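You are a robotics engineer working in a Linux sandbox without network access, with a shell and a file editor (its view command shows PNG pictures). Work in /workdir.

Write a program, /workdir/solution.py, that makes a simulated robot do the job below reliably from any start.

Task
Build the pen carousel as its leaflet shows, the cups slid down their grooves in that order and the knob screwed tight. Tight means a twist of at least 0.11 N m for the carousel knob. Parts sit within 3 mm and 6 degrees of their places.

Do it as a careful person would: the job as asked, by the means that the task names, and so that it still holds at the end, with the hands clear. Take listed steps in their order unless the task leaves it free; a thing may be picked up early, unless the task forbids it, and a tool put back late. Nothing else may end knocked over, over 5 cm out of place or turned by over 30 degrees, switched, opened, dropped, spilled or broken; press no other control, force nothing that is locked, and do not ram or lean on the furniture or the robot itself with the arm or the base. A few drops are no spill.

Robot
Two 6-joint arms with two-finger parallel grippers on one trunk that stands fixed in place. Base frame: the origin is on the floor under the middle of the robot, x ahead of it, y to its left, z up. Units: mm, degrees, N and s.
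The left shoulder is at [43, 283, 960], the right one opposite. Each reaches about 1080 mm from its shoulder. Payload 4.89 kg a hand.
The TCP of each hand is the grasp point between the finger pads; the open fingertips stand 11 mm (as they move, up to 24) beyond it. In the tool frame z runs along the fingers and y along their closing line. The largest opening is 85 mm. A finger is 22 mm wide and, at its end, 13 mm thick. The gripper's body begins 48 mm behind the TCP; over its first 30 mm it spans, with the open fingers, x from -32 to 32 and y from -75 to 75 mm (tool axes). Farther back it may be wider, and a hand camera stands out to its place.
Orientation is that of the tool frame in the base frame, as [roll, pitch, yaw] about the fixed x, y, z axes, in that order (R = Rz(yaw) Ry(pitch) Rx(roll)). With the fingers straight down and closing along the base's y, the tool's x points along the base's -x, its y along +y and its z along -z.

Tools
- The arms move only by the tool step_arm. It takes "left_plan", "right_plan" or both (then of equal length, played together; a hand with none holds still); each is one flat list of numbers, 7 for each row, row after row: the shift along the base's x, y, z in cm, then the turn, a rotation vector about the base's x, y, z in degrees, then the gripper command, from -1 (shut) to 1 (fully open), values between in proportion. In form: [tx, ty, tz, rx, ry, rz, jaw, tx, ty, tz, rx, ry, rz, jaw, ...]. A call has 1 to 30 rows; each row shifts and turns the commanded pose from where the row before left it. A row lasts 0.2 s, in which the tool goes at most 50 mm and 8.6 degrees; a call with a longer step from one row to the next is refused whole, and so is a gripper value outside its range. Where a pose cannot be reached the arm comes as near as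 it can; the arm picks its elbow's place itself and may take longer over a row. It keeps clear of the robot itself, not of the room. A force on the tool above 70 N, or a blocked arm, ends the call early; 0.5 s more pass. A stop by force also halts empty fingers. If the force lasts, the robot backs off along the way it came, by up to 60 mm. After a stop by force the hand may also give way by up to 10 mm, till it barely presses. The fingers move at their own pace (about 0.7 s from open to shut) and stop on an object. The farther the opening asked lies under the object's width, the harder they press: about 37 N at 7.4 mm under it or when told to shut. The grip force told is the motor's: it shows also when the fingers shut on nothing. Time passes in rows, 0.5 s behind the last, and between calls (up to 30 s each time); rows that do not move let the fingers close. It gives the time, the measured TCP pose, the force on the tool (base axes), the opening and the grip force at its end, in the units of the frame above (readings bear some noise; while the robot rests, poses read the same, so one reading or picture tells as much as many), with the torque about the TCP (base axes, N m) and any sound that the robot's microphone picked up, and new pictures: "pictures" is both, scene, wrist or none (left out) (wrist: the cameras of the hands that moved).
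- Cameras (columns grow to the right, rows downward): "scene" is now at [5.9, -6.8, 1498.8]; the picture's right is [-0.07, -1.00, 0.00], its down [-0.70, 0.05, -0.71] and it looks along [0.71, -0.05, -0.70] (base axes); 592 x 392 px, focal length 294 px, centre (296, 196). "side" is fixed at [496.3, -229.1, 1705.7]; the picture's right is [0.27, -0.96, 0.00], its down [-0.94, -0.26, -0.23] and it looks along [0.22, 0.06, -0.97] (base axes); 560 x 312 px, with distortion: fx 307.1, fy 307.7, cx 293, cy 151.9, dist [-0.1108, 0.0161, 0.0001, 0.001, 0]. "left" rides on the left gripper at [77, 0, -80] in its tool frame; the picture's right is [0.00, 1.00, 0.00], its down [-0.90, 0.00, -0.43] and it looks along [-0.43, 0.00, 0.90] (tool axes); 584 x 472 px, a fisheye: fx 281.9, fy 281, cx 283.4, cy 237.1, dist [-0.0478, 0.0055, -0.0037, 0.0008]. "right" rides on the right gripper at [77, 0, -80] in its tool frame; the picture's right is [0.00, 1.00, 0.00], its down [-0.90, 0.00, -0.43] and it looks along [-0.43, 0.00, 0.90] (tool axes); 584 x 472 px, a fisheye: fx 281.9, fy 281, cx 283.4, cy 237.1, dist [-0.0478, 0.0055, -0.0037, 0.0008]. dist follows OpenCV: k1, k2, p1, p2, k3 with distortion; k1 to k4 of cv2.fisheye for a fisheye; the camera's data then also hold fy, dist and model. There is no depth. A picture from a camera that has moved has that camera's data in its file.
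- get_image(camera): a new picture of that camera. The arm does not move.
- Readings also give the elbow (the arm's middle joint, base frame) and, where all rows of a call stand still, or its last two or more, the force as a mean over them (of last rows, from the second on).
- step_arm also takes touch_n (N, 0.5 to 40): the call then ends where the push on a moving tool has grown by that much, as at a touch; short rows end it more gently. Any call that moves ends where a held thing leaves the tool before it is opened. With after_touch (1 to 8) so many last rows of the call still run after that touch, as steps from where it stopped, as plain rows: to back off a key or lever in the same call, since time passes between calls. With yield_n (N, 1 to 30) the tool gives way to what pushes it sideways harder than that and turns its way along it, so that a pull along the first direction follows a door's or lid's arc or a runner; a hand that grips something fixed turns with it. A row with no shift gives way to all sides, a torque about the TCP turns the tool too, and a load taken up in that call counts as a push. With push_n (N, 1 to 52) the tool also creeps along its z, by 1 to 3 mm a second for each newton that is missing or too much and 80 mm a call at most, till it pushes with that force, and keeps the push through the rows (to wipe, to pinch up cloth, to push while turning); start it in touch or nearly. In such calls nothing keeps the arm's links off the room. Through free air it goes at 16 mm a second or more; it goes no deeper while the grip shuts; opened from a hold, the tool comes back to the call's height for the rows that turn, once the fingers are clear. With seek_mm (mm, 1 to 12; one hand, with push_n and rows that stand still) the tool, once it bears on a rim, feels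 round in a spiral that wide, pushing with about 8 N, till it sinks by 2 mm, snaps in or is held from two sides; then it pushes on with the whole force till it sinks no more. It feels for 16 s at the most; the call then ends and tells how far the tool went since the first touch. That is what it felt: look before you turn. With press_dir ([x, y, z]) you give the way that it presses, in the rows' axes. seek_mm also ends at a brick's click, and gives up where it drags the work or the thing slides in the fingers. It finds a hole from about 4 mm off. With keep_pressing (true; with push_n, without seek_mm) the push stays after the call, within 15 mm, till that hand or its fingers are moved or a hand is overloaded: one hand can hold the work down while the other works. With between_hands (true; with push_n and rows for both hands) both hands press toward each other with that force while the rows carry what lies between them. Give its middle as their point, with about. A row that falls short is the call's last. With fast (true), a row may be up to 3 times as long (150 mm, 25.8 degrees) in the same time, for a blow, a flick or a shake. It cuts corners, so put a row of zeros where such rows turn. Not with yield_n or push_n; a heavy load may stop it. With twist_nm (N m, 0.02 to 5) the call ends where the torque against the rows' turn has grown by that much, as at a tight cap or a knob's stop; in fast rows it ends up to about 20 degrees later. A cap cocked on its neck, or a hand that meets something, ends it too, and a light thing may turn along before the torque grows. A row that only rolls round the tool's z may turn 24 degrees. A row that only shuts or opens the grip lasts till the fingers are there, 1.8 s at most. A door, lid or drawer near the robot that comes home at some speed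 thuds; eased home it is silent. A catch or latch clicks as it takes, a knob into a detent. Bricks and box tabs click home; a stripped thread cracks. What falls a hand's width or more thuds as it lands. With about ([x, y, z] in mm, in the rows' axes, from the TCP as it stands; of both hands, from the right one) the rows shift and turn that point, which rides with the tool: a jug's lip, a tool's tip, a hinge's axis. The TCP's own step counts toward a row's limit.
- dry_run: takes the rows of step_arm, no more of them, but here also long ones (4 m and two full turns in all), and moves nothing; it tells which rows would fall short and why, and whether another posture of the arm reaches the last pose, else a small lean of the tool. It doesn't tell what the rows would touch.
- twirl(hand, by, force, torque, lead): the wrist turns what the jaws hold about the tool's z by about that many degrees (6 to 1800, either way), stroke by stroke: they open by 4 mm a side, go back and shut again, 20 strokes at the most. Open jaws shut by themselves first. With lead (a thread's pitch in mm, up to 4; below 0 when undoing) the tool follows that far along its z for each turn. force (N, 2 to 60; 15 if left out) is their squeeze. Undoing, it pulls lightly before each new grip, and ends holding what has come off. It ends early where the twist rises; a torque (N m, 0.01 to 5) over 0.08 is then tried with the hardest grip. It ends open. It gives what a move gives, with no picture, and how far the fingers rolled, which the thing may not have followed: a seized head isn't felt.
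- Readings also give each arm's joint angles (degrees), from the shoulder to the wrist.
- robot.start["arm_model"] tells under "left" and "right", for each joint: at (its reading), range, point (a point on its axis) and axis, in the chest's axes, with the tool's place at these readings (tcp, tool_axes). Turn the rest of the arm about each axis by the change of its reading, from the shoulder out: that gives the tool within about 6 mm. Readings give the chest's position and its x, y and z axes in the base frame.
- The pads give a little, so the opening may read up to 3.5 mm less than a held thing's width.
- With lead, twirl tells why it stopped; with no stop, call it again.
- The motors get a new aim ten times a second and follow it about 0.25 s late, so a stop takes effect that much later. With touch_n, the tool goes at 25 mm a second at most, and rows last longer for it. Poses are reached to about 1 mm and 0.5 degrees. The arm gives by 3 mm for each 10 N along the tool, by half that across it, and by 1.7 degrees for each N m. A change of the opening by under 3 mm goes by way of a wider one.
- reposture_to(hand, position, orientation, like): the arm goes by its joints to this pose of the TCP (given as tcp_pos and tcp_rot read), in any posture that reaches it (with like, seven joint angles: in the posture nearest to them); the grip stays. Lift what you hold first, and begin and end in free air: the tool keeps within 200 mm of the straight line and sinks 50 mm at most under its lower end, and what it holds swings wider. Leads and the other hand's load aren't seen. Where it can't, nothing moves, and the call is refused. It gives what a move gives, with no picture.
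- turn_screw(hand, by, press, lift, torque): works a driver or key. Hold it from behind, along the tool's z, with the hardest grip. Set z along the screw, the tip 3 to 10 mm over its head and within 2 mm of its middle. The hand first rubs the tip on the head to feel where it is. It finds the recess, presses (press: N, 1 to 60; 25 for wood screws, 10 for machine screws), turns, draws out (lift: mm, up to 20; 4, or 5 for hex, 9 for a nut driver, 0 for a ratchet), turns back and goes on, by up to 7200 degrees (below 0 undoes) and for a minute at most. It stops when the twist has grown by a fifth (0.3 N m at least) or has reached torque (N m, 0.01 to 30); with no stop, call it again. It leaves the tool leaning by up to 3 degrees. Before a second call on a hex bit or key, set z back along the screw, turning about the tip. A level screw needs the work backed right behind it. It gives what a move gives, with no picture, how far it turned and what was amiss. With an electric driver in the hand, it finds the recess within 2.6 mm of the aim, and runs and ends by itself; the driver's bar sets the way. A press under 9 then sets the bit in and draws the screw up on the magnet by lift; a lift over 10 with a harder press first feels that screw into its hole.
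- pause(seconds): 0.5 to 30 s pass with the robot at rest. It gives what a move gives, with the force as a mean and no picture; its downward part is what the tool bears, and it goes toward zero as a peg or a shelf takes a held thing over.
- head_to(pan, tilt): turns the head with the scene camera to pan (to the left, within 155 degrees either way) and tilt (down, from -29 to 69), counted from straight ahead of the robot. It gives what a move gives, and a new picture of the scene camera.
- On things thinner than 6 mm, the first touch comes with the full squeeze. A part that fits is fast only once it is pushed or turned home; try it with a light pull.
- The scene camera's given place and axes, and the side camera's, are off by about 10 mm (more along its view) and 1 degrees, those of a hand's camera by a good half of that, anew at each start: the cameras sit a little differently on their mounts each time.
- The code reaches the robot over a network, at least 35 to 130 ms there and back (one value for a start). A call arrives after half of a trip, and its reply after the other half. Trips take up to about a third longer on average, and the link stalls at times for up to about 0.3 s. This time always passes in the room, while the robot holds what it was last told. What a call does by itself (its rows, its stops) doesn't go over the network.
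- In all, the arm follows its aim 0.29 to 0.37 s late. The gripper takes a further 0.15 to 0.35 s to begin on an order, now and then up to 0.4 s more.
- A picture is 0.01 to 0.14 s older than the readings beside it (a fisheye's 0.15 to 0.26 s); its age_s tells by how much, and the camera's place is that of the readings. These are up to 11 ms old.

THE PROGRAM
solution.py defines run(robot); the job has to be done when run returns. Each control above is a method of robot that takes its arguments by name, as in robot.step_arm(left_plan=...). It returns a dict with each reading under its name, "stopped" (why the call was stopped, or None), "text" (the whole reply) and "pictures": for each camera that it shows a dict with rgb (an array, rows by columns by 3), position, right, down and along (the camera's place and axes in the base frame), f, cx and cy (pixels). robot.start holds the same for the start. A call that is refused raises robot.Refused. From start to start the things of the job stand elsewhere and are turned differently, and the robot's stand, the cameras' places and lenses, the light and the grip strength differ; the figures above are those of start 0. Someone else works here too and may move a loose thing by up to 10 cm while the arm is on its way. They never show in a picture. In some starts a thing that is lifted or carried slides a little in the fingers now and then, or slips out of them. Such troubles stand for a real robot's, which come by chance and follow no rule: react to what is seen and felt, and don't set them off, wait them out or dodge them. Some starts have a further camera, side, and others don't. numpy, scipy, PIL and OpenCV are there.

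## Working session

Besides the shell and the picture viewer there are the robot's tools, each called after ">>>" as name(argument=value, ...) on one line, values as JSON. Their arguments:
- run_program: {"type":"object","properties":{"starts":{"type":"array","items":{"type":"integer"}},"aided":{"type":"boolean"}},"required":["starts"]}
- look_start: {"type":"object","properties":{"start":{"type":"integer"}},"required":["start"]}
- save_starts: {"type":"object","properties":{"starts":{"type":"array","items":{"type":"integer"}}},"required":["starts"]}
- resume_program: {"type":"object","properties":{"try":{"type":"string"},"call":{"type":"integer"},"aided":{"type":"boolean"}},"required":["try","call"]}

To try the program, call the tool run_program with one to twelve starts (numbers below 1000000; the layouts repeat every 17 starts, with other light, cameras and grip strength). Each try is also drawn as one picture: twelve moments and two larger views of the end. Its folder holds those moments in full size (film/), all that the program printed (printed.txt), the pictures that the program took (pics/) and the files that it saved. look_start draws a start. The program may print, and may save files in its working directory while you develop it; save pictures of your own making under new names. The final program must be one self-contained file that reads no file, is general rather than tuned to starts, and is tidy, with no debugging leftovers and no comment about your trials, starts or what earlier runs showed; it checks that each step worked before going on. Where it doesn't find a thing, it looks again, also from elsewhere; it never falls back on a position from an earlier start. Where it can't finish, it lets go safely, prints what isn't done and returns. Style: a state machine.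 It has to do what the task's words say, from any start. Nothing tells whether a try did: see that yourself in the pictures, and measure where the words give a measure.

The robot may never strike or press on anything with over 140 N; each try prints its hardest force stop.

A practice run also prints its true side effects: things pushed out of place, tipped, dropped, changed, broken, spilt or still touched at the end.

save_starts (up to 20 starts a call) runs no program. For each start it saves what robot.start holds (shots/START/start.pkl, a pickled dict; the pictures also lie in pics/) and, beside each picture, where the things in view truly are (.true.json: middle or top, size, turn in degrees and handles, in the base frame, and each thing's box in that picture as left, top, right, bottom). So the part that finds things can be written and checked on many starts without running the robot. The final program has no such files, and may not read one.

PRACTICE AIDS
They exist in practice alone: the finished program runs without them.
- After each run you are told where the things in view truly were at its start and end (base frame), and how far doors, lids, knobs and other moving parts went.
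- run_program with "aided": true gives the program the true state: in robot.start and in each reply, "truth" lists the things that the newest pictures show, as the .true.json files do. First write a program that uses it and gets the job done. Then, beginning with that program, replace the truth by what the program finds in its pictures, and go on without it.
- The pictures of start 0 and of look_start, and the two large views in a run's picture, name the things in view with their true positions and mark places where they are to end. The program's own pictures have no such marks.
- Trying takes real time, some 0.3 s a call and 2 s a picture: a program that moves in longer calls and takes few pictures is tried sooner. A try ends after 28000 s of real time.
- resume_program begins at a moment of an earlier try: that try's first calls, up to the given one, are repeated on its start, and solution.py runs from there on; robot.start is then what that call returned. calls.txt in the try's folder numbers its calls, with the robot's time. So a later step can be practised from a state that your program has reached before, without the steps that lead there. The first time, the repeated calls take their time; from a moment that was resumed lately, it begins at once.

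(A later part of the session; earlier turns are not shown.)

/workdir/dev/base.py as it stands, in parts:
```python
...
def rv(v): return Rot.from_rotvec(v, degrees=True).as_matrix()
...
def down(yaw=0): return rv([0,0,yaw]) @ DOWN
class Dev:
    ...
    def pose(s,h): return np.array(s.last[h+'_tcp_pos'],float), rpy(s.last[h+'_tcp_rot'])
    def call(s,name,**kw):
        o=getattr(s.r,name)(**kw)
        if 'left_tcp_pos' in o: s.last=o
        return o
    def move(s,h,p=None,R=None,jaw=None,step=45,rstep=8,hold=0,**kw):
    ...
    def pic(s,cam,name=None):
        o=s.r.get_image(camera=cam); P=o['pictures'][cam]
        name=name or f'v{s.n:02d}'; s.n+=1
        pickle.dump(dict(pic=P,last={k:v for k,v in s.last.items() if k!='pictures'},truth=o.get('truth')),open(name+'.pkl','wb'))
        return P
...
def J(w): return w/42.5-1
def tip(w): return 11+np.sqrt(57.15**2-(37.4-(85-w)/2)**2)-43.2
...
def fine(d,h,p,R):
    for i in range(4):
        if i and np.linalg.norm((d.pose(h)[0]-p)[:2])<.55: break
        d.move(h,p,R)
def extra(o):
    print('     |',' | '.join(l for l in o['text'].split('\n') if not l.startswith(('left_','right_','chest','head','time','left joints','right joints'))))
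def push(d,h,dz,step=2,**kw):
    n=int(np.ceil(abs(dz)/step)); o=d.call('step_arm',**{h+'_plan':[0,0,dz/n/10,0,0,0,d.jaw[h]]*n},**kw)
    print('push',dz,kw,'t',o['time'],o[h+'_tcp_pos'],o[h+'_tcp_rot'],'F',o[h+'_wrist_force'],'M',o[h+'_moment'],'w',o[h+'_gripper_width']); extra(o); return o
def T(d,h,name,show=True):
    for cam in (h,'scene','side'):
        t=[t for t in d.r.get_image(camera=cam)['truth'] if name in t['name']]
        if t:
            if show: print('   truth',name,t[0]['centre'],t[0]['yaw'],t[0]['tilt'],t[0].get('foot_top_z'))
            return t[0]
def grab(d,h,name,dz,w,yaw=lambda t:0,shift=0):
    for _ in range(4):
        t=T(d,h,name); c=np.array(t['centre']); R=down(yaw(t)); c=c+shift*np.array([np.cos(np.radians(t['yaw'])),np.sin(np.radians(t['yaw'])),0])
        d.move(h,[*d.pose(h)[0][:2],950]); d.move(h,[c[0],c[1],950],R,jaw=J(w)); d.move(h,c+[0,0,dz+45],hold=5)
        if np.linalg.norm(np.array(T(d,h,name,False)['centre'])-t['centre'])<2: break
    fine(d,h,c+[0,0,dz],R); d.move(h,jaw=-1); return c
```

```bash
cd /workdir; tail -9 runs/009*/calls.txt | tr '\n' ';'; cat >> dev/base.py <<'E'
def cupin(d,h,name,H,k,err=(0,0),tn=4):
    t=T(d,h,'turntable'); F=np.array(t['centre']); top=t['foot_top_z'][0]+60
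    a=t['yaw']+90*k
    def yaw(t):
        return (t['yaw']+90)%180-90
    c=grab(d,h,name,H/2-6,66,yaw,3); t=T(d,h,name); R0=d.pose(h)[1]
    d.move(h,c+[0,0,H/2+120],step=25)
    dy=(a-t['yaw']+180)%360-180; R=rv([0,0,dy])@R0
    u=np.array([np.cos(np.radians(a)),np.sin(np.radians(a)),0]); v=np.cross([0,0,1],u)
    g=F+50.8*u+err[0]*u+err[1]*v; g[2]=top+H-6+15
    d.move(h,g+[0,0,20],R,step=25)
    t=T(d,h,name); off=np.array(t['centre'])+3*u-d.pose(h)[0]; print('off',off,'goal',g,'yaw',a); off[2]=0
    fine(d,h,g-off-[0,0,9],R); d.pic(h,name[:3]+'_above')
    return u,v
E
cat dev/base.py > solution.py; cat >> solution.py <<'E'
def run(robot):
    d=Dev(robot); h='left'; d.jaw[h]=-1
    for i in range(6):
        z=d.pose(h)[0][2]
        o=push(d,h,max(-20,850-z),touch_n=12)
    T(d,h,'turntable'); T(d,h,'foot')
    extra(d.move(h,jaw=J(50),hold=2)); T(d,h,'turntable')
    d.move(h,[734,-96,980]); d.move(h,[600,300,1000])
    h='right'
    cupin(d,h,'red pen',100,0)
    for i in range(4):
        o=push(d,h,-18,touch_n=6); T(d,h,'red pen'); T(d,h,'turntable')
E
```

```text
46 50.6 s step_arm;47 51.5 s step_arm;48 51.6 s get_image;49 54.9 s step_arm;50 54.9 s get_image;51 60.4 s step_arm;52 61.6 s step_arm;53 61.7 s get_image;54 61.8 s get_image;
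```

>>> resume_program(try="009_start0", call=49, aided=true)

```text
start 0: the program ran to its end; ended at 102 s after 41 calls; force stops 0; side effects: pc red is still touched; picture: runs/010_start0/film.png
truly, at the start (base frame, mm): carousel foot middle [734.0, -96.0, 805.0], turned -98.0 degrees; bearing ring middle [623.0, 72.0, 734.0], turned -10.0 degrees; carousel turntable middle [804.0, 122.0, 786.0], turned -73.0 degrees; red pen cup middle [725.0, -292.0, 780.0], turned -96.0 degrees; yellow pen cup middle [849.0, -241.0, 774.0], turned 151.0 degrees; teal pen cup middle [904.0, -85.0, 768.0], turned 76.0 degrees; blue pen cup middle [639.0, -237.0, 762.0], turned -132.0 degrees; carousel knob middle [654.0, 199.0, 743.0], turned 172.0 degrees; teal washi tape roll middle [670.0, 300.0, 742.0], turned -90.0 degrees; yellow washi tape roll middle [780.0, 305.0, 737.0], turned -90.0 degrees; tape stand middle [710.0, 430.0, 761.0], turned -90.0 degrees; pink washi tape roll middle [860.0, 390.0, 737.0], turned -90.0 degrees
truly, at the end (base frame, mm): carousel foot middle [734.0, -96.0, 805.0], turned -98.0 degrees; bearing ring middle [734.0, -96.0, 750.0], turned 0.0 degrees; carousel turntable middle [734.0, -96.0, 811.0], turned -74.0 degrees; red pen cup middle [748.0, -142.0, 810.0], turned -74.0 degrees; yellow pen cup middle [849.0, -241.0, 774.0], turned 151.0 degrees; teal pen cup middle [904.0, -85.0, 768.0], turned 76.0 degrees; blue pen cup middle [639.0, -237.0, 762.0], turned -132.0 degrees; carousel knob middle [654.0, 199.0, 743.0], turned 172.0 degrees; teal washi tape roll middle [670.0, 300.0, 742.0], turned -90.0 degrees; tape stand middle [710.0, 430.0, 761.0], turned -90.0 degrees; yellow washi tape roll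 middle [780.0, 305.0, 737.0], turned -90.0 degrees; carousel leaflet middle [1098.0, -98.0, 863.0], turned -76.0 degrees; tape spindle middle [730.0, 570.0, 783.0], turned -90.0 degrees; pink washi tape roll middle [860.0, 390.0, 737.0], turned -90.0 degrees; blue washi tape roll middle [860.0, 475.0, 740.0], turned -90.0 degrees; spindle cap middle [850.0, 560.0, 739.0], turned -90.0 degrees
[ 0.2 -0.  -0. ] F [-0.1, 0.2, 0.2] M [0.02, -0.01, 0.03] w 66.4 0.1 
right t 82.3 -> [ 724.7 -295.   824. ] err [ 0.2  1.3 -0.9] [-0.3 -0.1  0. ] F [-0.3, 0.5, 0.6] M [0.0, -0.01, 0.02] w 66.4 0.0 
right t 83.2 -> [ 724.7 -295.   824. ] err [ 0.3 -0.9  0.3] [0.1 0.3 0. ] F [0.5, -0.2, -1.0] M [0.0, -0.03, 0.02] w 66.4 0.1 
right t 84.1 -> [ 724.7 -295.   824. ] err [-0.1  0.1 -0.4] [ 0.1 -0.2 -0. ] F [-0.6, 0.1, 0.1] M [0.01, 0.01, 0.0] w 66.0 0.1 
right t 86.2 -> [ 724.6 -294.9  823.6] err [-0.1  0.   0.5] [0. 0. 0.] F [0.1, 0.1, 2.6] M [-0.04, -0.01, -0.02] w 50.2 36.6 
   truth red pen [725.0, -292.0, 780.0] -96.0 0 [730.0, 830.0]
right t 88.1 -> [ 724.7 -295.   950. ] err [-0.5  0.1 -1.3] [0.  0.1 0. ] F [-0.3, -0.4, -1.5] M [-0.03, 0.0, -0.01] w 50.2 36.6 
right t 90.2 -> [ 748.  -144.8  944. ] err [-0.4 -0.5  1.2] [-0.3 -0.1 -0.1] F [0.6, -0.4, -0.2] M [0.0, -0.01, -0.01] w 50.2 37.0 
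   truth red pen [747.0, -142.0, 897.0] -74.0 1 [847.0, 947.0]
off [  0.23   0.42 -48.2 ] goal [ 748.   -144.83  924.  ] yaw -74.0
right t 91.2 -> [ 747.8 -145.2  915. ] err [ 0.3 -0.9  0. ] [ 0.2 -0.1 -0.1] F [0.7, 0.8, -0.4] M [0.0, -0.02, 0.0] w 50.2 36.9 
right t 92.0 -> [ 747.8 -145.2  915. ] err [ 0.2 -0.2  0.6] [-0.2  0.3  0.3] F [-0.3, 0.8, -0.6] M [0.03, 0.03, -0.01] w 50.2 36.5 
push -18 {'touch_n': 6} t 94.6 [748.7, -143.8, 896.9] [-180.0, -0.3, -73.7] F [1.1, -3.3, 0.0] M [-0.23, -0.03, -0.02] w 50.2
     | 
   truth red pen [748.0, -141.0, 849.0] -74.0 1 [798.0, 899.0]
   truth turntable [734.0, -96.0, 811.0] -74.0 0 [755.0, 867.0]
push -18 {'touch_n': 6} t 97.3 [747.8, -144.8, 878.1] [-180.0, -0.1, -73.7] F [0.0, -0.6, -0.8] M [-0.08, -0.04, -0.01] w 50.2
     | 
   truth red pen [747.0, -142.0, 830.0] -74.0 0 [780.0, 881.0]
   truth turntable [734.0, -96.0, 811.0] -74.0 0 [755.0, 867.0]
push -18 {'touch_n': 6} t 99.9 [748.4, -144.4, 861.0] [179.9, -0.2, -73.7] F [-0.1, -3.6, -0.8] M [-0.13, -0.03, 0.04] w 50.2
     | 
   truth red pen [748.0, -142.0, 813.0] -74.0 1 [763.0, 863.0]
   truth turntable [734.0, -96.0, 811.0] -74.0 0 [755.0, 867.0]
push -18 {'touch_n': 6} t 101.7 [748.7, -144.6, 858.1] [-180.0, 0.1, -73.7] F [0.0, 0.0, 0.7] M [-0.01, 0.01, 0.02] w 50.2
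     | stopped in row 5 (right hand): the force on the tool changed by as much as was asked; the commanded pose now lies on the row's line, as far along as the tool got
   truth red pen [748.0, -142.0, 810.0] -74.0 0 [760.0, 860.0]
   truth turntable [734.0, -96.0, 811.0] -74.0 0 [755.0, 867.0]
```

```bash
cd /workdir; cat runs/010*/printed.txt | cut -c1-180 | head -18; tail -12 runs/010*/calls.txt | tr '\n' ';'
```

```text
push -20 {'touch_n': 12} t 55.3 [734.5, -96.2, 955.3] [179.9, -0.1, 180.0] F [-0.4, 0.1, -2.2] M [0.01, -0.03, -0.03] w 21.7
     | 
push -20 {'touch_n': 12} t 58.0 [734.4, -96.1, 935.1] [179.9, -0.1, 180.0] F [-0.1, 0.6, -2.1] M [0.0, -0.01, 0.0] w 21.7
     | 
push -20 {'touch_n': 12} t 60.7 [734.6, -96.1, 915.5] [179.9, -0.1, 180.0] F [0.0, -0.4, -1.2] M [0.05, -0.01, -0.02] w 21.7
     | 
push -20 {'touch_n': 12} t 63.4 [734.5, -96.0, 894.7] [179.9, -0.1, 180.0] F [-1.3, 0.0, -1.4] M [0.03, 0.04, 0.02] w 21.7
     | 
push -20 {'touch_n': 12} t 66.0 [734.5, -96.0, 874.7] [179.9, -0.1, 180.0] F [-0.3, -0.9, -1.5] M [0.0, 0.0, 0.0] w 21.7
     | 
push -20 {'touch_n': 12} t 68.3 [734.3, -96.4, 868.2] [179.9, 0.2, 180.0] F [-0.1, 0.1, 0.6] M [-0.04, -0.08, 0.0] w 21.7
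     | stopped in row 9 (left hand): the force on the tool changed by as much as was asked; the commanded pose now lies on the row's line, as far along as the tool got
   truth turntable [734.0, -96.0, 811.0] -74.0 0 [755.0, 867.0]
   truth foot [734.0, -96.0, 805.0] -98.0 0 [730.0, 881.0]
left t 70.5 -> [734.3 -96.4 868.2] err [0.2 1.2 0.1] [0. 0. 0.] F [-0.4, -0.2, 0.2] M [0.02, -0.02, 0.01] w 50.3 0.1 
     | 
   truth turntable [734.0, -96.0, 811.0] -74.0 0 [755.0, 867.0]
left t 71.8 -> [734. -96. 980.] err [-0.3  1.3 -0.9] [0. 0. 0.] F [0.0, 0.7, 1.0] M [0.0, 0.01, 0.01] w 50.3 0.1 
79 94.6 s step_arm;80 94.7 s get_image;81 94.8 s get_image;82 97.3 s step_arm;83 97.3 s get_image;84 97.5 s get_image;85 99.9 s step_arm;86 100.0 s get_image;87 100.1 s get_image;88 101.7 s step_arm;89 101.7 s get_image;90 101.8 s get_image;
```

```bash
cd /workdir; cat dev/base.py > solution.py; cat >> solution.py <<'E'
import io, contextlib
def quiet(f,*a,**k):
    with contextlib.redirect_stdout(io.StringIO()): return f(*a,**k)
def run(robot):
    d=Dev(robot); h='right'; d.jaw[h]=-1
    push(d,h,-8,step=1,touch_n=18); T(d,h,'red pen')
    push(d,h,6,step=1,touch_n=8); T(d,h,'red pen')
    push(d,h,-10,step=1,touch_n=10); T(d,h,'red pen')
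    quiet(d.move,h,jaw=J(62),hold=2); quiet(d.move,h,d.pose(h)[0]+[0,0,90])
    u,v=quiet(cupin,d,h,'yellow pen',88,1)
    p,R=d.pose(h); F=np.array(T(d,h,'turntable')['centre']); print(p)
    for e in ((0,1),(0,2),(0,3),(0,-2),(1,0),(2,0),(3,0),(-1,0),(-2,0)):
        quiet(fine,d,h,p+e[0]*u+e[1]*v,R); q=d.pose(h)[0]
        o=quiet(push,d,h,-18,touch_n=6); t=T(d,h,'turntable',0); c=T(d,h,'yellow pen',0)
        print(e,'real',np.array([(q-p)@u,(q-p)@v]),'sank',p[2]-d.pose(h)[0][2],bool(o['stopped']),o[h+'_wrist_force'],t['centre'],t['yaw'],c['yaw'],c['tilt'])
        quiet(push,d,h,p[2]-d.pose(h)[0][2],step=5)
        t=T(d,h,'turntable',0)
    quiet(fine,d,h,p,R)
    push(d,h,-58,touch_n=8);push(d,h,-18,touch_n=12); T(d,h,'yellow pen')
    quiet(d.move,h,jaw=J(62),hold=2); quiet(d.move,h,d.pose(h)[0]+[0,0,100])
    quiet(d.move,h,[600,-350,1000],down(0))
    h='left'
    c=quiet(grab,d,h,'knob',tip(31)-2,50)
    quiet(d.move,h,[c[0],c[1],940],step=25); F=np.array(T(d,h,'foot')['centre']); F[2]=881
    quiet(d.move,h,[F[0],F[1],940],step=25)
    t=T(d,h,'knob'); off=np.array(t['centre'])-d.pose(h)[0]; print('off',off)
    fine(d,h,F-off+[0,0,12.5+6],down(0)); d.pic(h,'k_above')
    push(d,h,-25,step=1,touch_n=4); T(d,h,'knob'); d.pic(h,'k_on')
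E
```

```text
(no output)
```

>>> resume_program(try="010_start0", call=88, aided=true)

```text
start 0: the program ran to its end; ended at 212 s after 109 calls; force stops 0; side effects: pc knob is still touched; picture: runs/011_start0/film.png
truly, at the start (base frame, mm): carousel foot middle [734.0, -96.0, 805.0], turned -98.0 degrees; bearing ring middle [623.0, 72.0, 734.0], turned -10.0 degrees; carousel turntable middle [804.0, 122.0, 786.0], turned -73.0 degrees; red pen cup middle [725.0, -292.0, 780.0], turned -96.0 degrees; yellow pen cup middle [849.0, -241.0, 774.0], turned 151.0 degrees; teal pen cup middle [904.0, -85.0, 768.0], turned 76.0 degrees; blue pen cup middle [639.0, -237.0, 762.0], turned -132.0 degrees; carousel knob middle [654.0, 199.0, 743.0], turned 172.0 degrees; teal washi tape roll middle [670.0, 300.0, 742.0], turned -90.0 degrees; yellow washi tape roll middle [780.0, 305.0, 737.0], turned -90.0 degrees; tape stand middle [710.0, 430.0, 761.0], turned -90.0 degrees; pink washi tape roll middle [860.0, 390.0, 737.0], turned -90.0 degrees
truly, at the end (base frame, mm): carousel foot middle [734.0, -96.0, 805.0], turned -98.0 degrees; carousel turntable middle [734.0, -96.0, 811.0], turned -75.0 degrees; red pen cup middle [808.0, -213.0, 758.0], turned -121.0 degrees; yellow pen cup middle [885.0, -24.0, 774.0], turned -158.0 degrees; teal pen cup middle [920.0, -87.0, 768.0], turned 64.0 degrees; blue pen cup middle [639.0, -237.0, 762.0], turned -132.0 degrees; carousel knob middle [734.0, -96.0, 890.0], turned 172.0 degrees; carousel leaflet middle [1098.0, -98.0, 863.0], turned -76.0 degrees; teal washi tape roll middle [670.0, 300.0, 742.0], turned -90.0 degrees; yellow washi tape roll middle [780.0, 305.0,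 737.0], turned -90.0 degrees
 on the tool changed by as much as was asked; the commanded pose now lies on the row's line, as far along as the tool got
   truth red pen [748.0, -141.0, 865.0] -74.0 0 [815.0, 915.0]
   truth turntable [734.0, -96.0, 811.0] -73.0 0 [755.0, 867.0]
[783.6 -85.4 913.4]
(0, 1) real [0.42 1.02] sank 15.600000000000023 False [-0.5, -0.2, 1.9] [734.0, -96.0, 811.0] -73.0 20.0 0
(0, 2) real [-0.23  1.64] sank 15.699999999999932 True [-0.4, 0.2, -0.1] [734.0, -96.0, 811.0] -73.0 20.0 1
(0, 3) real [0.03 2.5 ] sank 15.699999999999932 False [-0.5, 0.4, 4.9] [734.0, -96.0, 811.0] -73.0 20.0 0
(0, -2) real [-0.46 -1.85] sank 15.600000000000023 False [0.3, -1.1, 3.2] [734.0, -96.0, 811.0] -73.0 20.0 0
(1, 0) real [0.85 0.05] sank 15.899999999999977 False [-0.1, -0.4, 3.4] [734.0, -96.0, 811.0] -73.0 20.0 0
(2, 0) real [2.71 0.32] sank 16.799999999999955 False [-0.2, -1.1, 2.1] [734.0, -96.0, 811.0] -73.0 20.0 0
(3, 0) real [ 3.11 -0.43] sank 16.799999999999955 False [-1.3, 0.8, 3.4] [734.0, -96.0, 811.0] -73.0 20.0 0
(-1, 0) real [-0.51  0.05] sank 15.699999999999932 False [-0.2, 0.4, 4.3] [734.0, -96.0, 811.0] -73.0 20.0 0
(-2, 0) real [-2.34 -0.12] sank 15.600000000000023 False [0.4, -0.1, 5.8] [734.0, -96.0, 811.0] -73.0 20.0 0
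push -58 {'touch_n': 8} t 181.7 [783.9, -85.1, 897.7] [-179.6, 0.2, 19.8] F [-0.4, -0.4, 0.0] M [0.02, 0.0, 0.0] w 50.1
     | stopped in row 12 (right hand): the force on the tool changed by as much as was asked; the commanded pose now lies on the row's line, as far along as the tool got
push -18 {'touch_n': 12} t 183.3 [784.3, -85.5, 897.5] [-179.3, 0.4, 19.8] F [-0.1, 0.6, 1.1] M [-0.02, 0.05, -0.02] w 50.1
     | stopped in row 5 (right hand): the force on the tool changed by as much as was asked; the commanded pose now lies on the row's line, as far along as the tool got
   truth yellow pen [781.0, -86.0, 859.0] 20.0 1 [814.0, 903.0]
   truth foot [734.0, -96.0, 805.0] -98.0 0 [730.0, 881.0]
   truth knob [733.0, -96.0, 918.0] 172.0 1 [905.0, 931.0]
off [ -0.6   0.5 -22. ]
left t 209.2 -> [734.6 -96.5 921.5] err [ 0.3  0.3 -0.7] [0. 0. 0.] F [-0.4, -0.5, 0.4] M [-0.04, 0.01, 0.02] w 31.5 36.5 
push -25 {'touch_n': 4} t 212.1 [734.1, -96.2, 911.6] [180.0, 0.0, 180.0] F [0.1, 0.4, 0.5] M [-0.02, -0.01, 0.0] w 31.5
     | stopped in row 11 (left hand): the force on the tool changed by as much as was asked; the commanded pose now lies on the row's line, as far along as the tool got
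   truth knob [734.0, -96.0, 890.0] 172.0 1 [877.0, 903.0]
```

```bash
cd /workdir; cat runs/011*/printed.txt | cut -c1-180 | head -18; tail -5 runs/011*/calls.txt | tr '\n' ';'
```

```text
push -8 {'touch_n': 18} t 99.5 [748.1, -144.3, 912.1] [-179.9, 0.5, -73.8] F [0.8, -1.0, 13.1] M [0.12, 0.21, 0.02] w 49.8
     | 
   truth red pen [747.0, -141.0, 865.0] -74.0 0 [815.0, 915.0]
push 6 {'touch_n': 8} t 101.5 [748.1, -143.9, 912.3] [-180.0, 0.4, -73.8] F [-0.2, -0.6, 3.9] M [0.08, 0.0, -0.05] w 49.8
     | 
   truth red pen [747.0, -140.0, 865.0] -74.0 0 [815.0, 915.0]
push -10 {'touch_n': 10} t 103.8 [748.4, -144.1, 912.3] [-180.0, 0.3, -73.8] F [0.0, 0.7, 0.8] M [0.03, -0.04, -0.02] w 49.8
     | stopped in row 8 (right hand): the force on the tool changed by as much as was asked; the commanded pose now lies on the row's line, as far along as the tool got
   truth red pen [748.0, -141.0, 865.0] -74.0 0 [815.0, 915.0]
   truth turntable [734.0, -96.0, 811.0] -73.0 0 [755.0, 867.0]
[783.6 -85.4 913.4]
(0, 1) real [0.42 1.02] sank 15.600000000000023 False [-0.5, -0.2, 1.9] [734.0, -96.0, 811.0] -73.0 20.0 0
(0, 2) real [-0.23  1.64] sank 15.699999999999932 True [-0.4, 0.2, -0.1] [734.0, -96.0, 811.0] -73.0 20.0 1
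(0, 3) real [0.03 2.5 ] sank 15.699999999999932 False [-0.5, 0.4, 4.9] [734.0, -96.0, 811.0] -73.0 20.0 0
(0, -2) real [-0.46 -1.85] sank 15.600000000000023 False [0.3, -1.1, 3.2] [734.0, -96.0, 811.0] -73.0 20.0 0
(1, 0) real [0.85 0.05] sank 15.899999999999977 False [-0.1, -0.4, 3.4] [734.0, -96.0, 811.0] -73.0 20.0 0
(2, 0) real [2.71 0.32] sank 16.799999999999955 False [-0.2, -1.1, 2.1] [734.0, -96.0, 811.0] -73.0 20.0 0
(3, 0) real [ 3.11 -0.43] sank 16.799999999999955 False [-1.3, 0.8, 3.4] [734.0, -96.0, 811.0] -73.0 20.0 0
193 209.2 s step_arm;194 209.3 s get_image;195 212.1 s step_arm;196 212.1 s get_image;197 212.2 s get_image;
```

```bash
cd /workdir; cat >> dev/base.py <<'E'
import io, contextlib
def quiet(f,*a,**k):
    with contextlib.redirect_stdout(io.StringIO()): return f(*a,**k)
E
cat dev/base.py > solution.py; cat >> solution.py <<'E'
def run(robot):
    d=Dev(robot); h='right'; d.jaw[h]=-1
    p,R=d.pose(h); p=p.copy(); p[2]=916
    T(d,h,'red pen'); t=T(d,h,'turntable'); F=np.array([734,-96,0.]); 
    for e in [(r,0) for r in (0,1,2,3,-1,-2)]+[(.5,k) for k in (1,2,3,-1,-2,-3)]+[(1.5,2),(1.5,-2),(-.5,1),(-.5,-1)]:
        a=np.radians(t['yaw']); u=np.array([np.cos(a),np.sin(a),0]); v=np.cross([0,0,1],u)
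        g=F+51*u+[0,0,916]; R=down(t['yaw'])
        quiet(fine,d,h,g+e[0]*u+e[1]*v,R); q=d.pose(h)[0]
        o=quiet(push,d,h,-14,touch_n=8); t=T(d,h,'turntable',0); c=T(d,h,'red pen',0); q1=d.pose(h)[0]
        print(e,'real',np.array([(q-g)@u,(q-g)@v]),np.array([(q1-g)@u,(q1-g)@v]),'z',q1[2],bool(o['stopped']),np.array([u,v,[0,0,1]])@o[h+'_wrist_force'],t['centre'],t['yaw'],c['centre'],c['yaw'],c['tilt'])
        quiet(push,d,h,917-q1[2],step=5)
        t=T(d,h,'turntable',0)
    for e in ((-2,0),(3,2),(0,-4)):
        a=np.radians(t['yaw']); u=np.array([np.cos(a),np.sin(a),0]); v=np.cross([0,0,1],u)
        g=F+51*u+[0,0,915]; R=down(t['yaw'])
        quiet(fine,d,h,g+e[0]*u+e[1]*v,R); t0=d.last['time']
        o=d.call('step_arm',right_plan=[0,0,0,0,0,0,-1]*2,push_n=8,seek_mm=5); t=T(d,h,'turntable',0); c=T(d,h,'red pen',0); q1=d.pose(h)[0]
        print(e,o['time']-t0,np.array([(q1-g)@u,(q1-g)@v]),q1[2],t['centre'],t['yaw'],c['centre'],c['yaw'],c['tilt']); extra(o)
        quiet(push,d,h,917-q1[2],step=5)
        t=T(d,h,'turntable',0)
E
```

```text
(no output)
```

>>> resume_program(try="010_start0", call=78, aided=true)

```text
start 0: the program ran to its end; ended at 279 s after 173 calls; force stops 0; side effects: none; picture: runs/012_start0/film.png
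truly, at the start (base frame, mm): carousel foot middle [734.0, -96.0, 805.0], turned -98.0 degrees; bearing ring middle [623.0, 72.0, 734.0], turned -10.0 degrees; carousel turntable middle [804.0, 122.0, 786.0], turned -73.0 degrees; red pen cup middle [725.0, -292.0, 780.0], turned -96.0 degrees; yellow pen cup middle [849.0, -241.0, 774.0], turned 151.0 degrees; teal pen cup middle [904.0, -85.0, 768.0], turned 76.0 degrees; blue pen cup middle [639.0, -237.0, 762.0], turned -132.0 degrees; carousel knob middle [654.0, 199.0, 743.0], turned 172.0 degrees; teal washi tape roll middle [670.0, 300.0, 742.0], turned -90.0 degrees; yellow washi tape roll middle [780.0, 305.0, 737.0], turned -90.0 degrees; tape stand middle [710.0, 430.0, 761.0], turned -90.0 degrees; pink washi tape roll middle [860.0, 390.0, 737.0], turned -90.0 degrees
truly, at the end (base frame, mm): carousel foot middle [734.0, -97.0, 805.0], turned -98.0 degrees; carousel turntable middle [734.0, -97.0, 811.0], turned -74.0 degrees; red pen cup middle [726.0, -291.0, 780.0], turned -96.0 degrees; yellow pen cup middle [849.0, -241.0, 774.0], turned 151.0 degrees; teal pen cup middle [904.0, -85.0, 768.0], turned 76.0 degrees; blue pen cup middle [639.0, -237.0, 762.0], turned -132.0 degrees; carousel knob middle [654.0, 199.0, 743.0], turned 172.0 degrees; teal washi tape roll middle [670.0, 300.0, 742.0], turned -90.0 degrees; tape stand middle [710.0, 430.0, 761.0], turned -90.0 degrees; yellow washi tape roll middle [780.0, 305.0, 737.0], turned -90.0 degrees; carousel leaflet middle [1098.0, -98.0, 863.0], turned -76.0 degrees; tape spindle middle [730.0, 570.0, 783.0], turned -90.0 degrees; pink washi tape roll middle [860.0, 390.0, 737.0], turned -90.0 degrees; blue washi tape roll middle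 [860.0, 475.0, 740.0], turned -90.0 degrees; spindle cap middle [850.0, 560.0, 739.0], turned -90.0 degrees
291.0, 780.0] -96.0 0
(3, 0) real [-15.93   1.49] [-15.31   2.56] z 901.9 False [ 0.54  0.05 -0.9 ] [734.0, -96.0, 811.0] -74.0 [726.0, -291.0, 780.0] -96.0 0
(-1, 0) real [-18.73   2.61] [-18.11   3.68] z 903.7 False [0.03 0.82 0.2 ] [734.0, -96.0, 811.0] -74.0 [726.0, -291.0, 780.0] -96.0 0
(-2, 0) real [-21.75   2.95] [-21.33   2.62] z 902.8 False [-0.52 -0.37  0.  ] [734.0, -96.0, 811.0] -74.0 [726.0, -291.0, 780.0] -96.0 0
(0.5, 1) real [-24.18   2.82] [-23.35   1.75] z 902.6 False [ 0.47 -0.55 -0.3 ] [734.0, -96.0, 811.0] -74.0 [726.0, -291.0, 780.0] -96.0 0
(0.5, 2) real [-26.96   1.85] [-26.86   1.82] z 903.3 False [-0.25 -0.14  0.  ] [734.0, -96.0, 811.0] -74.0 [726.0, -291.0, 780.0] -96.0 0
(0.5, 3) real [-29.16   2.16] [-29.75   3.37] z 903.2 False [-0.55  0.26  0.3 ] [734.0, -96.0, 811.0] -74.0 [726.0, -291.0, 780.0] -96.0 0
(0.5, -1) real [-32.52   3.13] [-33.11   2.88] z 902.3 False [0.61 0.66 0.  ] [734.0, -96.0, 811.0] -74.0 [726.0, -291.0, 780.0] -96.0 0
(0.5, -2) real [-35.52   2.11] [-35.19   3.27] z 903.5 False [ 0.08  1.02 -0.4 ] [734.0, -96.0, 811.0] -74.0 [726.0, -291.0, 780.0] -96.0 0
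(0.5, -3) real [-38.58   3.41] [-38.26   1.97] z 902.7 False [-0.18  0.47  0.  ] [734.0, -96.0, 811.0] -74.0 [726.0, -291.0, 780.0] -96.0 0
(1.5, 2) real [-41.26   2.41] [-41.49   2.68] z 905.0 False [-0.87 -1.94  3.8 ] [734.0, -96.0, 811.0] -74.0 [726.0, -291.0, 780.0] -96.0 0
(1.5, -2) real [-43.47   2.31] [-42.83   2.03] z 905.4 True [ 0.07 -0.12  1.5 ] [734.0, -96.0, 811.0] -74.0 [726.0, -291.0, 780.0] -96.0 0
(-0.5, 1) real [-45.98   2.62] [-46.04   1.7 ] z 905.1 False [-1.79  0.3   5.1 ] [734.0, -96.0, 811.0] -74.0 [726.0, -291.0, 780.0] -96.0 0
(-0.5, -1) real [-48.06   2.28] [-48.48   3.34] z 905.3 True [-1.15  0.33  0.5 ] [734.0, -96.0, 811.0] -74.0 [726.0, -291.0, 780.0] -96.0 0
(-2, 0) 17.899999999999977 [-51.93   3.28] 904.3 [734.0, -96.0, 811.0] -74.0 [726.0, -291.0, 780.0] -96.0 0
     | right hand out of reach, approached as far as the arm can: row 2 (row 2: joint 6 at its end (1 is at the shoulder); short by 0.0 mm and 0.0 degrees) | the right tool went since the first touch: [-0.1, 2.6, -0.7]
(3, 2) 17.900000000000006 [-55.4    5.32] 904.4 [734.0, -96.0, 811.0] -74.0 [726.0, -291.0, 780.0] -96.0 0
     | the right tool went since the first touch: [1.4, 5.6, -0.8]
(0, -4) 17.899999999999977 [-52.27   9.  ] 904.5 [734.0, -97.0, 811.0] -74.0 [726.0, -291.0, 780.0] -96.0 0
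     | the right tool went since the first touch: [4.2, -0.3, 0.0]
```

```bash
cd /workdir; cat runs/012*/printed.txt | cut -c1-180 | head -9
```

```text
   truth red pen [726.0, -291.0, 780.0] -96.0 0 [730.0, 830.0]
   truth turntable [734.0, -96.0, 811.0] -74.0 0 [755.0, 867.0]
(0, 0) real [-6.26  1.11] [-6.55  0.47] z 900.3 False [ 0.15  0.16 -0.4 ] [734.0, -96.0, 811.0] -74.0 [726.0, -291.0, 780.0] -96.0 0
(1, 0) real [-9.42  1.7 ] [-9.93  1.02] z 901.7 False [ 0.   0.  -0.2] [734.0, -96.0, 811.0] -74.0 [726.0, -291.0, 780.0] -96.0 0
(2, 0) real [-12.     1.41] [-12.25   1.27] z 903.1 False [ 0.49 -0.45 -0.2 ] [734.0, -96.0, 811.0] -74.0 [726.0, -291.0, 780.0] -96.0 0
(3, 0) real [-15.93   1.49] [-15.31   2.56] z 901.9 False [ 0.54  0.05 -0.9 ] [734.0, -96.0, 811.0] -74.0 [726.0, -291.0, 780.0] -96.0 0
(-1, 0) real [-18.73   2.61] [-18.11   3.68] z 903.7 False [0.03 0.82 0.2 ] [734.0, -96.0, 811.0] -74.0 [726.0, -291.0, 780.0] -96.0 0
(-2, 0) real [-21.75   2.95] [-21.33   2.62] z 902.8 False [-0.52 -0.37  0.  ] [734.0, -96.0, 811.0] -74.0 [726.0, -291.0, 780.0] -96.0 0
(0.5, 1) real [-24.18   2.82] [-23.35   1.75] z 902.6 False [ 0.47 -0.55 -0.3 ] [734.0, -96.0, 811.0] -74.0 [726.0, -291.0, 780.0] -96.0 0
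```

```bash
cd /workdir
cat >> dev/base.py <<'E'
def base_built(d):
    h='left'
    d.move('right',[500,-450,1050])
    c=grab(d,h,'ring',tip(41)-3,60)
    d.move(h,[c[0],c[1],925],step=25)
    F=np.array(T(d,h,'foot')['centre']); F[2]=881
    d.move(h,[F[0],F[1],925],step=25)
    t=T(d,h,'ring'); off=np.array(t['centre'])-d.pose(h)[0]
    fine(d,h,F-off+[0,0,4.5+8],down(0))
    push(d,h,-25,touch_n=8); push(d,h,842-d.pose(h)[0][2],touch_n=8)
    extra(d.move(h,jaw=J(60),hold=3))
    c=grab(d,h,'turntable',42,50)
    d.move(h,[c[0],c[1],990],hold=2,step=25)
    d.move(h,[F[0],F[1],990],step=25)
    t=T(d,h,'turntable'); off=np.array(t['centre'])-d.pose(h)[0]
    fine(d,h,F-off+[0,0,56+8],down(0))
    push(d,h,-130,step=5,touch_n=14)
    d.move(h,jaw=J(50),hold=2); d.move(h,[F[0],F[1],980]); d.move(h,[600,300,1000])
E
cat dev/base.py > solution.py; cat >> solution.py <<'E'
def run(robot):
    d=Dev(robot); quiet(base_built,d); h='right'
    quiet(cupin,d,h,'red pen',100,0)
    p,R0=d.pose(h)
    c=T(d,h,'red pen'); t=T(d,h,'turntable'); F=np.array([*t['centre'][:2],0.]); y0=c['yaw']; z0=p[2]+(820-c['foot_top_z'][0])
    for e in [(r,0) for r in (0,1,2,3,-1,-2)]+[(.5,k) for k in (1,2,3,-1,-2,-3)]+[(1.5,2),(1.5,-2),(-.5,1),(-.5,-1)]:
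        a=np.radians(t['yaw']); u=np.array([np.cos(a),np.sin(a),0]); v=np.cross([0,0,1],u)
        g=F+51*u+[0,0,z0]; R=rv([0,0,t['yaw']-y0])@R0
        quiet(fine,d,h,g+e[0]*u+e[1]*v,R); q=d.pose(h)[0]
        o=quiet(push,d,h,-14,touch_n=8); t=T(d,h,'turntable',0); c=T(d,h,'red pen',0); q1=d.pose(h)[0]
        print(np.array([(q-g)@u,(q-g)@v]).round(1),np.array([(q1-g)@u,(q1-g)@v]).round(1),c['foot_top_z'][0],bool(o['stopped']),(np.array([u,v,[0,0,1]])@o[h+'_wrist_force']).round(1),t['centre'][:2],t['yaw'],c['centre'][:2],c['yaw'],c['tilt'])
        quiet(push,d,h,z0-q1[2],step=5)
        t=T(d,h,'turntable',0)
    for e in ((-2,0),(3,2),(0,-4)):
        a=np.radians(t['yaw']); u=np.array([np.cos(a),np.sin(a),0]); v=np.cross([0,0,1],u)
        g=F+51*u+[0,0,z0-2]; R=rv([0,0,t['yaw']-y0])@R0
        quiet(fine,d,h,g+e[0]*u+e[1]*v,R); t0=d.last['time']
        o=d.call('step_arm',right_plan=[0,0,0,0,0,0,-1]*2,push_n=8,seek_mm=5); t=T(d,h,'turntable',0); c=T(d,h,'red pen',0); q1=d.pose(h)[0]
        print(e,round(o['time']-t0),np.array([(q1-g)@u,(q1-g)@v]),c['foot_top_z'][0],t['centre'],t['yaw'],c['centre'],c['yaw'],c['tilt']); extra(o)
        quiet(push,d,h,z0-q1[2],step=5)
        t=T(d,h,'turntable',0)
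E
```

```text
(no output)
```

>>> run_program(starts=[0,1], aided=true)

```text
start 0: the program ran to its end; ended at 205 s after 203 calls; force stops 0; side effects: pc red is still touched; picture: runs/013_start0/film.png
truly, at the start (base frame, mm): carousel foot middle [734.0, -96.0, 805.0], turned -98.0 degrees; bearing ring middle [623.0, 72.0, 734.0], turned -10.0 degrees; carousel turntable middle [804.0, 122.0, 786.0], turned -73.0 degrees; red pen cup middle [725.0, -292.0, 780.0], turned -96.0 degrees; yellow pen cup middle [849.0, -241.0, 774.0], turned 151.0 degrees; teal pen cup middle [904.0, -85.0, 768.0], turned 76.0 degrees; blue pen cup middle [639.0, -237.0, 762.0], turned -132.0 degrees; carousel knob middle [654.0, 199.0, 743.0], turned 172.0 degrees; teal washi tape roll middle [670.0, 300.0, 742.0], turned -90.0 degrees; yellow washi tape roll middle [780.0, 305.0, 737.0], turned -90.0 degrees; tape stand middle [710.0, 430.0, 761.0], turned -90.0 degrees; pink washi tape roll middle [860.0, 390.0, 737.0], turned -90.0 degrees
truly, at the end (base frame, mm): carousel foot middle [729.0, -92.0, 805.0], turned -92.0 degrees; bearing ring middle [729.0, -92.0, 750.0], turned 5.0 degrees; carousel turntable middle [728.0, -92.0, 811.0], turned -68.0 degrees; red pen cup middle [748.0, -137.0, 867.0], turned -68.0 degrees; yellow pen cup middle [849.0, -241.0, 774.0], turned 151.0 degrees; teal pen cup middle [904.0, -85.0, 768.0], turned 76.0 degrees; blue pen cup middle [639.0, -237.0, 762.0], turned -132.0 degrees; carousel knob middle [654.0, 199.0, 743.0], turned 172.0 degrees; teal washi tape roll middle [670.0, 300.0, 742.0], turned -90.0 degrees; tape stand middle [710.0, 430.0, 761.0], turned -90.0 degrees; yellow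 washi tape roll middle [780.0, 305.0, 737.0], turned -90.0 degrees; carousel leaflet middle [1098.0, -98.0, 863.0], turned -76.0 degrees; tape spindle middle [730.0, 570.0, 783.0], turned -90.0 degrees; pink washi tape roll middle [860.0, 390.0, 737.0], turned -90.0 degrees; blue washi tape roll middle [860.0, 475.0, 740.0], turned -90.0 degrees; spindle cap middle [850.0, 560.0, 739.0], turned -90.0 degrees
   truth red pen [749.0, -141.0, 872.0] -72.0 0 [822.0, 922.0]
   truth turntable [734.0, -96.0, 811.0] -72.0 0 [755.0, 867.0]
[-0.4  0.6] [ 0.9 -0. ] 815.0 True [ 0.4 -0.4  1.1] [734.0, -96.0] -72.0 [749.0, -142.0] -72.0 0
[ 1.3 -0.2] [ 1.6 -0. ] 807.0 False [0.5 0.  0.3] [734.0, -96.0] -72.0 [749.0, -142.0] -72.0 0
[ 1.9 -0.4] [ 1.8 -0.5] 806.0 False [ 0.7  0.3 -0.8] [734.0, -97.0] -72.0 [749.0, -143.0] -72.0 0
[ 3.1 -0. ] [ 2.8 -0. ] 807.0 False [-0.6  0.5  0. ] [734.0, -97.0] -72.0 [750.0, -143.0] -72.0 0
[-1.2 -0.6] [-0.8 -0.5] 815.0 True [-0.2 -0.3  0.9] [734.0, -97.0] -72.0 [748.0, -140.0] -72.0 0
[-1.7 -0.4] [-2.9 -0.1] 815.0 True [-0.3 -0.2  1. ] [734.0, -97.0] -72.0 [748.0, -138.0] -72.0 0
[0.1 1.1] [0.1 0.9] 813.0 True [0.4 0.2 1. ] [734.0, -97.0] -72.0 [750.0, -140.0] -71.0 3
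[1. 2.] [0.8 2.4] 813.0 True [-0.1  0.1  0.6] [735.0, -97.0] -71.0 [751.0, -141.0] -71.0 2
[-0.1  2.5] [-0.   3.4] 813.0 True [-0.2 -1.1  1.5] [735.0, -97.0] -71.0 [752.0, -140.0] -70.0 2
[ 0.8 -1.2] [ 0.6 -0.4] 813.0 True [-0.2 -0.  -0.3] [734.0, -97.0] -71.0 [749.0, -141.0] -71.0 2
[ 0.1 -2.2] [ 1.  -2.7] 811.0 True [-1.4 -0.6  0. ] [734.0, -97.0] -71.0 [747.0, -143.0] -71.0 4
[-0.2 -3. ] [ 0.6 -3.5] 812.0 True [ 0.3 -0.2  1. ] [734.0, -97.0] -71.0 [747.0, -143.0] -70.0 4
[1.5 2.2] [1.7 2.4] 811.0 True [-0.4 -0.4  0.6] [734.0, -97.0] -71.0 [753.0, -142.0] -71.0 4
[ 0.9 -2.3] [ 2.2 -1.8] 811.0 True [0.8 0.1 0.7] [734.0, -97.0] -71.0 [749.0, -144.0] -71.0 4
[-1.3  0.4] [-0.8  0.4] 812.0 True [ 0.2 -0.8 -0.1] [734.0, -97.0] -71.0 [750.0, -140.0] -70.0 4
[-0.6 -1.8] [-0.4 -0.8] 812.0 True [-0.2  0.2  0.7] [734.0, -97.0] -71.0 [749.0, -141.0] -71.0 4
(-2, 0) 17 [ 2.1  -2.74] 811.0 [734.0, -96.0, 811.0] -72.0 [748.0, -144.0, 863.0] -72.0 4
     | the right tool went since the first touch: [-1.7, -5.0, -0.4]
(3, 2) 6 [5.34 1.28] 790.0 [734.0, -96.0, 811.0] -72.0 [750.0, -146.0, 843.0] -72.0 5
     | the right tool went since the first touch: [0.6, -2.0, -20.5] | stopped in row 2 (right hand): it sank and bears again, or is held from two sides; the commanded pose is now the measured one
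(0, -4) 4 [-6.85  3.21] 797.0 [728.0, -92.0, 811.0] -69.0 [748.0, -137.0, 849.0] -68.0 3
     | the right tool went since the first touch: [5.9, 7.1, -15.9] | stopped in row 2 (right hand): it sank and bears again, or is held from two sides; the commanded pose is now the measured one

start 1: the program ran to its end; ended at 228 s after 177 calls; force stops 0; side effects: none; picture: runs/013_start1/film.png
truly, at the start (base frame, mm): carousel foot middle [753.0, -27.0, 805.0], turned -94.0 degrees; bearing ring middle [617.0, -29.0, 734.0], turned 50.0 degrees; carousel turntable middle [833.0, 172.0, 786.0], turned -89.0 degrees; red pen cup middle [661.0, -270.0, 780.0], turned 118.0 degrees; yellow pen cup middle [639.0, -179.0, 774.0], turned 109.0 degrees; teal pen cup middle [804.0, -166.0, 768.0], turned 174.0 degrees; blue pen cup middle [892.0, -335.0, 762.0], turned -179.0 degrees; carousel knob middle [695.0, 158.0, 743.0], turned -102.0 degrees; teal washi tape roll middle [670.0, 300.0, 742.0], turned -90.0 degrees; yellow washi tape roll middle [780.0, 305.0, 737.0], turned -90.0 degrees; tape stand middle [710.0, 430.0, 761.0], turned -90.0 degrees; pink washi tape roll middle [860.0, 390.0, 737.0], turned -90.0 degrees
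truly, at the end (base frame, mm): carousel foot middle [753.0, -27.0, 805.0], turned -94.0 degrees; bearing ring middle [753.0, -27.0, 750.0], turned 55.0 degrees; carousel turntable middle [753.0, -26.0, 811.0], turned -91.0 degrees; red pen cup middle [751.0, -75.0, 810.0], turned -93.0 degrees; yellow pen cup middle [639.0, -179.0, 774.0], turned 109.0 degrees; teal pen cup middle [804.0, -166.0, 768.0], turned 174.0 degrees; blue pen cup middle [892.0, -335.0, 762.0], turned -179.0 degrees; carousel knob middle [695.0, 158.0, 743.0], turned -102.0 degrees; teal washi tape roll middle [670.0, 300.0, 742.0], turned -90.0 degrees; tape stand middle [710.0, 430.0, 761.0], turned -90.0 degrees; yellow washi tape roll middle [780.0, 305.0, 737.0], turned -90.0 degrees; carousel leaflet middle [1087.0, -145.0, 863.0], turned -91.0 degrees; tape spindle middle [730.0, 570.0, 783.0], turned -90.0 degrees; pink washi tape roll middle [860.0, 390.0, 737.0], turned -90.0 degrees; blue washi tape roll middle [860.0, 475.0, 740.0], turned -90.0 degrees; spindle cap middle [850.0, 560.0, 739.0], turned -90.0 degrees
   truth red pen [752.0, -75.0, 849.0] -91.0 1 [798.0, 899.0]
   truth turntable [753.0, -27.0, 811.0] -92.0 0 [755.0, 867.0]
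[-0.3 -0.1] [ 0.2 -0. ] 806.0 False [-0.2  0.8 -1. ] [753.0, -26.0] -92.0 [751.0, -75.0] -92.0 1
[1.1 0.1] [0.9 0.4] 806.0 False [-0.6  0.3  0.1] [753.0, -27.0] -93.0 [751.0, -75.0] -92.0 1
[ 2.1 -0.1] [ 1.8 -0.1] 806.0 False [-0.5  1.1 -0.9] [753.0, -27.0] -93.0 [750.0, -76.0] -93.0 1
[ 2.8 -0.1] [2.6 0.5] 806.0 False [ 0.3 -1.   0.7] [753.0, -27.0] -93.0 [750.0, -77.0] -93.0 1
[-0.7 -0.2] [-0.8 -0.2] 815.0 True [ 0.5 -0.3  0.4] [753.0, -27.0] -92.0 [749.0, -73.0] -94.0 1
[-2.5 -0.2] [-2.4  0.1] 815.0 True [ 0.1 -0.5  1.2] [753.0, -27.0] -91.0 [751.0, -72.0] -92.0 1
[0.7 1.1] [0.5 1. ] 814.0 True [ 0.8 -1.1  0.6] [753.0, -27.0] -90.0 [752.0, -74.0] -91.0 1
[0.6 2.2] [0.7 2.4] 760.0 True [-0.1 -0.3 -0.1] [753.0, -27.0] -90.0 [753.0, -75.0] -90.0 0
[0.6 2.8] [0.9 3.5] 760.0 False [ 0.2  0.9 -0.3] [753.0, -27.0] -90.0 [753.0, -75.0] -90.0 0
[ 0.9 -0.8] [-0.2 -0.7] 760.0 False [-0.1 -0.2 -0.4] [753.0, -27.0] -90.0 [753.0, -75.0] -90.0 0
[ 0.8 -1.9] [ 0.5 -2. ] 760.0 False [-0.4  0.2  0.5] [753.0, -27.0] -90.0 [753.0, -75.0] -90.0 0
[ 0.6 -3.5] [ 0.5 -3.5] 760.0 False [-0.3  0.2  0.7] [753.0, -27.0] -90.0 [753.0, -75.0] -90.0 0
[1.8 1.9] [1.7 2.4] 760.0 False [ 0.6 -0.6  0. ] [753.0, -27.0] -90.0 [753.0, -75.0] -90.0 0
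[ 1.4 -1.5] [ 1.9 -2.6] 760.0 False [0.5 0.2 0.4] [753.0, -27.0] -90.0 [753.0, -75.0] -90.0 0
[-0.6  1.6] [-0.7  1.2] 760.0 False [-1.1 -0.1  0. ] [753.0, -27.0] -90.0 [753.0, -75.0] -90.0 0
[-0.3 -1.2] [-1.4 -0.8] 760.0 False [-0.1 -0.1  1.4] [753.0, -27.0] -90.0 [753.0, -75.0] -90.0 0
(-2, 0) 13 [-2.6 -0.7] 760.0 [753.0, -27.0, 811.0] -90.0 [753.0, -75.0, 810.0] -90.0 0
     | 
(3, 2) 13 [3.5 1.1] 759.0 [753.0, -27.0, 811.0] -90.0 [752.0, -75.0, 810.0] -91.0 0
     | 
(0, -4) 23 [ 4.8 -1.7] 759.0 [753.0, -27.0, 811.0] -91.0 [752.0, -75.0, 810.0] -92.0 1
     | the right tool went since the first touch: [2.7, -4.4, -1.3]
```

```bash
cd /workdir
cat dev/base.py > solution.py; cat >> solution.py <<'E'
def run(robot):
    d=Dev(robot); quiet(base_built,d); h='right'
    quiet(cupin,d,h,'red pen',100,0)
    p,R0=d.pose(h)
    c=T(d,h,'red pen'); t=T(d,h,'turntable'); F=np.array([*t['centre'][:2],0.]); y0=c['yaw']; z0=p[2]+(817-c['foot_top_z'][0])
    for e in [(1.7,k) for k in (0,1,-1,2,-2,3,-3)]+[(3,0),(4,0),(3,1.5),(3,-1.5),(1.7,0)]:
        a=np.radians(t['yaw']); u=np.array([np.cos(a),np.sin(a),0]); v=np.cross([0,0,1],u)
        g=F+51*u+[0,0,z0]; R=rv([0,0,t['yaw']-y0])@R0
        quiet(fine,d,h,g+e[0]*u+e[1]*v,R); q=d.pose(h)[0]
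        o=quiet(push,d,h,-9,step=.5,touch_n=2.5); t=T(d,h,'turntable',0); c=T(d,h,'red pen',0); q1=d.pose(h)[0]
        print(np.array([(q-g)@u,(q-g)@v]).round(1),np.array([(q1-g)@u,(q1-g)@v]).round(1),c['foot_top_z'][0],bool(o['stopped']),(np.array([u,v,[0,0,1]])@o[h+'_wrist_force']).round(1),t['yaw'],c['yaw'],c['tilt'])
        quiet(push,d,h,z0+1-q1[2],step=5)
        t=T(d,h,'turntable',0)
    quiet(push,d,h,-10,step=1,touch_n=4); push(d,h,-60,touch_n=8); push(d,h,-8,step=.5,touch_n=15); T(d,h,'red pen'); push(d,h,6,step=.5,touch_n=6); T(d,h,'red pen'); quiet(push,d,h,-10,step=1,touch_n=6)
    quiet(d.move,h,jaw=J(62),hold=2); quiet(d.move,h,d.pose(h)[0]+[0,0,100]); quiet(d.move,h,[600,-350,1000])
    h='left'
    c=quiet(grab,d,h,'knob',tip(31)-2,50)
    quiet(d.move,h,[c[0],c[1],940],step=25); F=np.array(T(d,h,'foot')['centre']); F[2]=881
    quiet(d.move,h,[F[0],F[1],940],step=25)
    t=T(d,h,'knob'); off=np.array(t['centre'])-d.pose(h)[0]
    quiet(fine,d,h,F-off+[0,0,12.5+4],down(0))
    push(d,h,-15,step=.5,touch_n=3); T(d,h,'knob')
    for i in range(4):
        o=d.call('twirl',hand=h,by=1080,force=15,torque=.2,lead=1.25); print(o['time'],o[h+'_tcp_pos'],o[h+'_tcp_rot'],o[h+'_gripper_width'],o[h+'_moment']); extra(o); T(d,h,'knob'); T(d,h,'foot'); T(d,h,'turntable')
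        if o['stopped']: break
    d.jaw[h]=J(50); quiet(d.move,h,d.pose(h)[0]+[0,0,60]); d.pic(h,'end')
E
```

```text
(no output)
```

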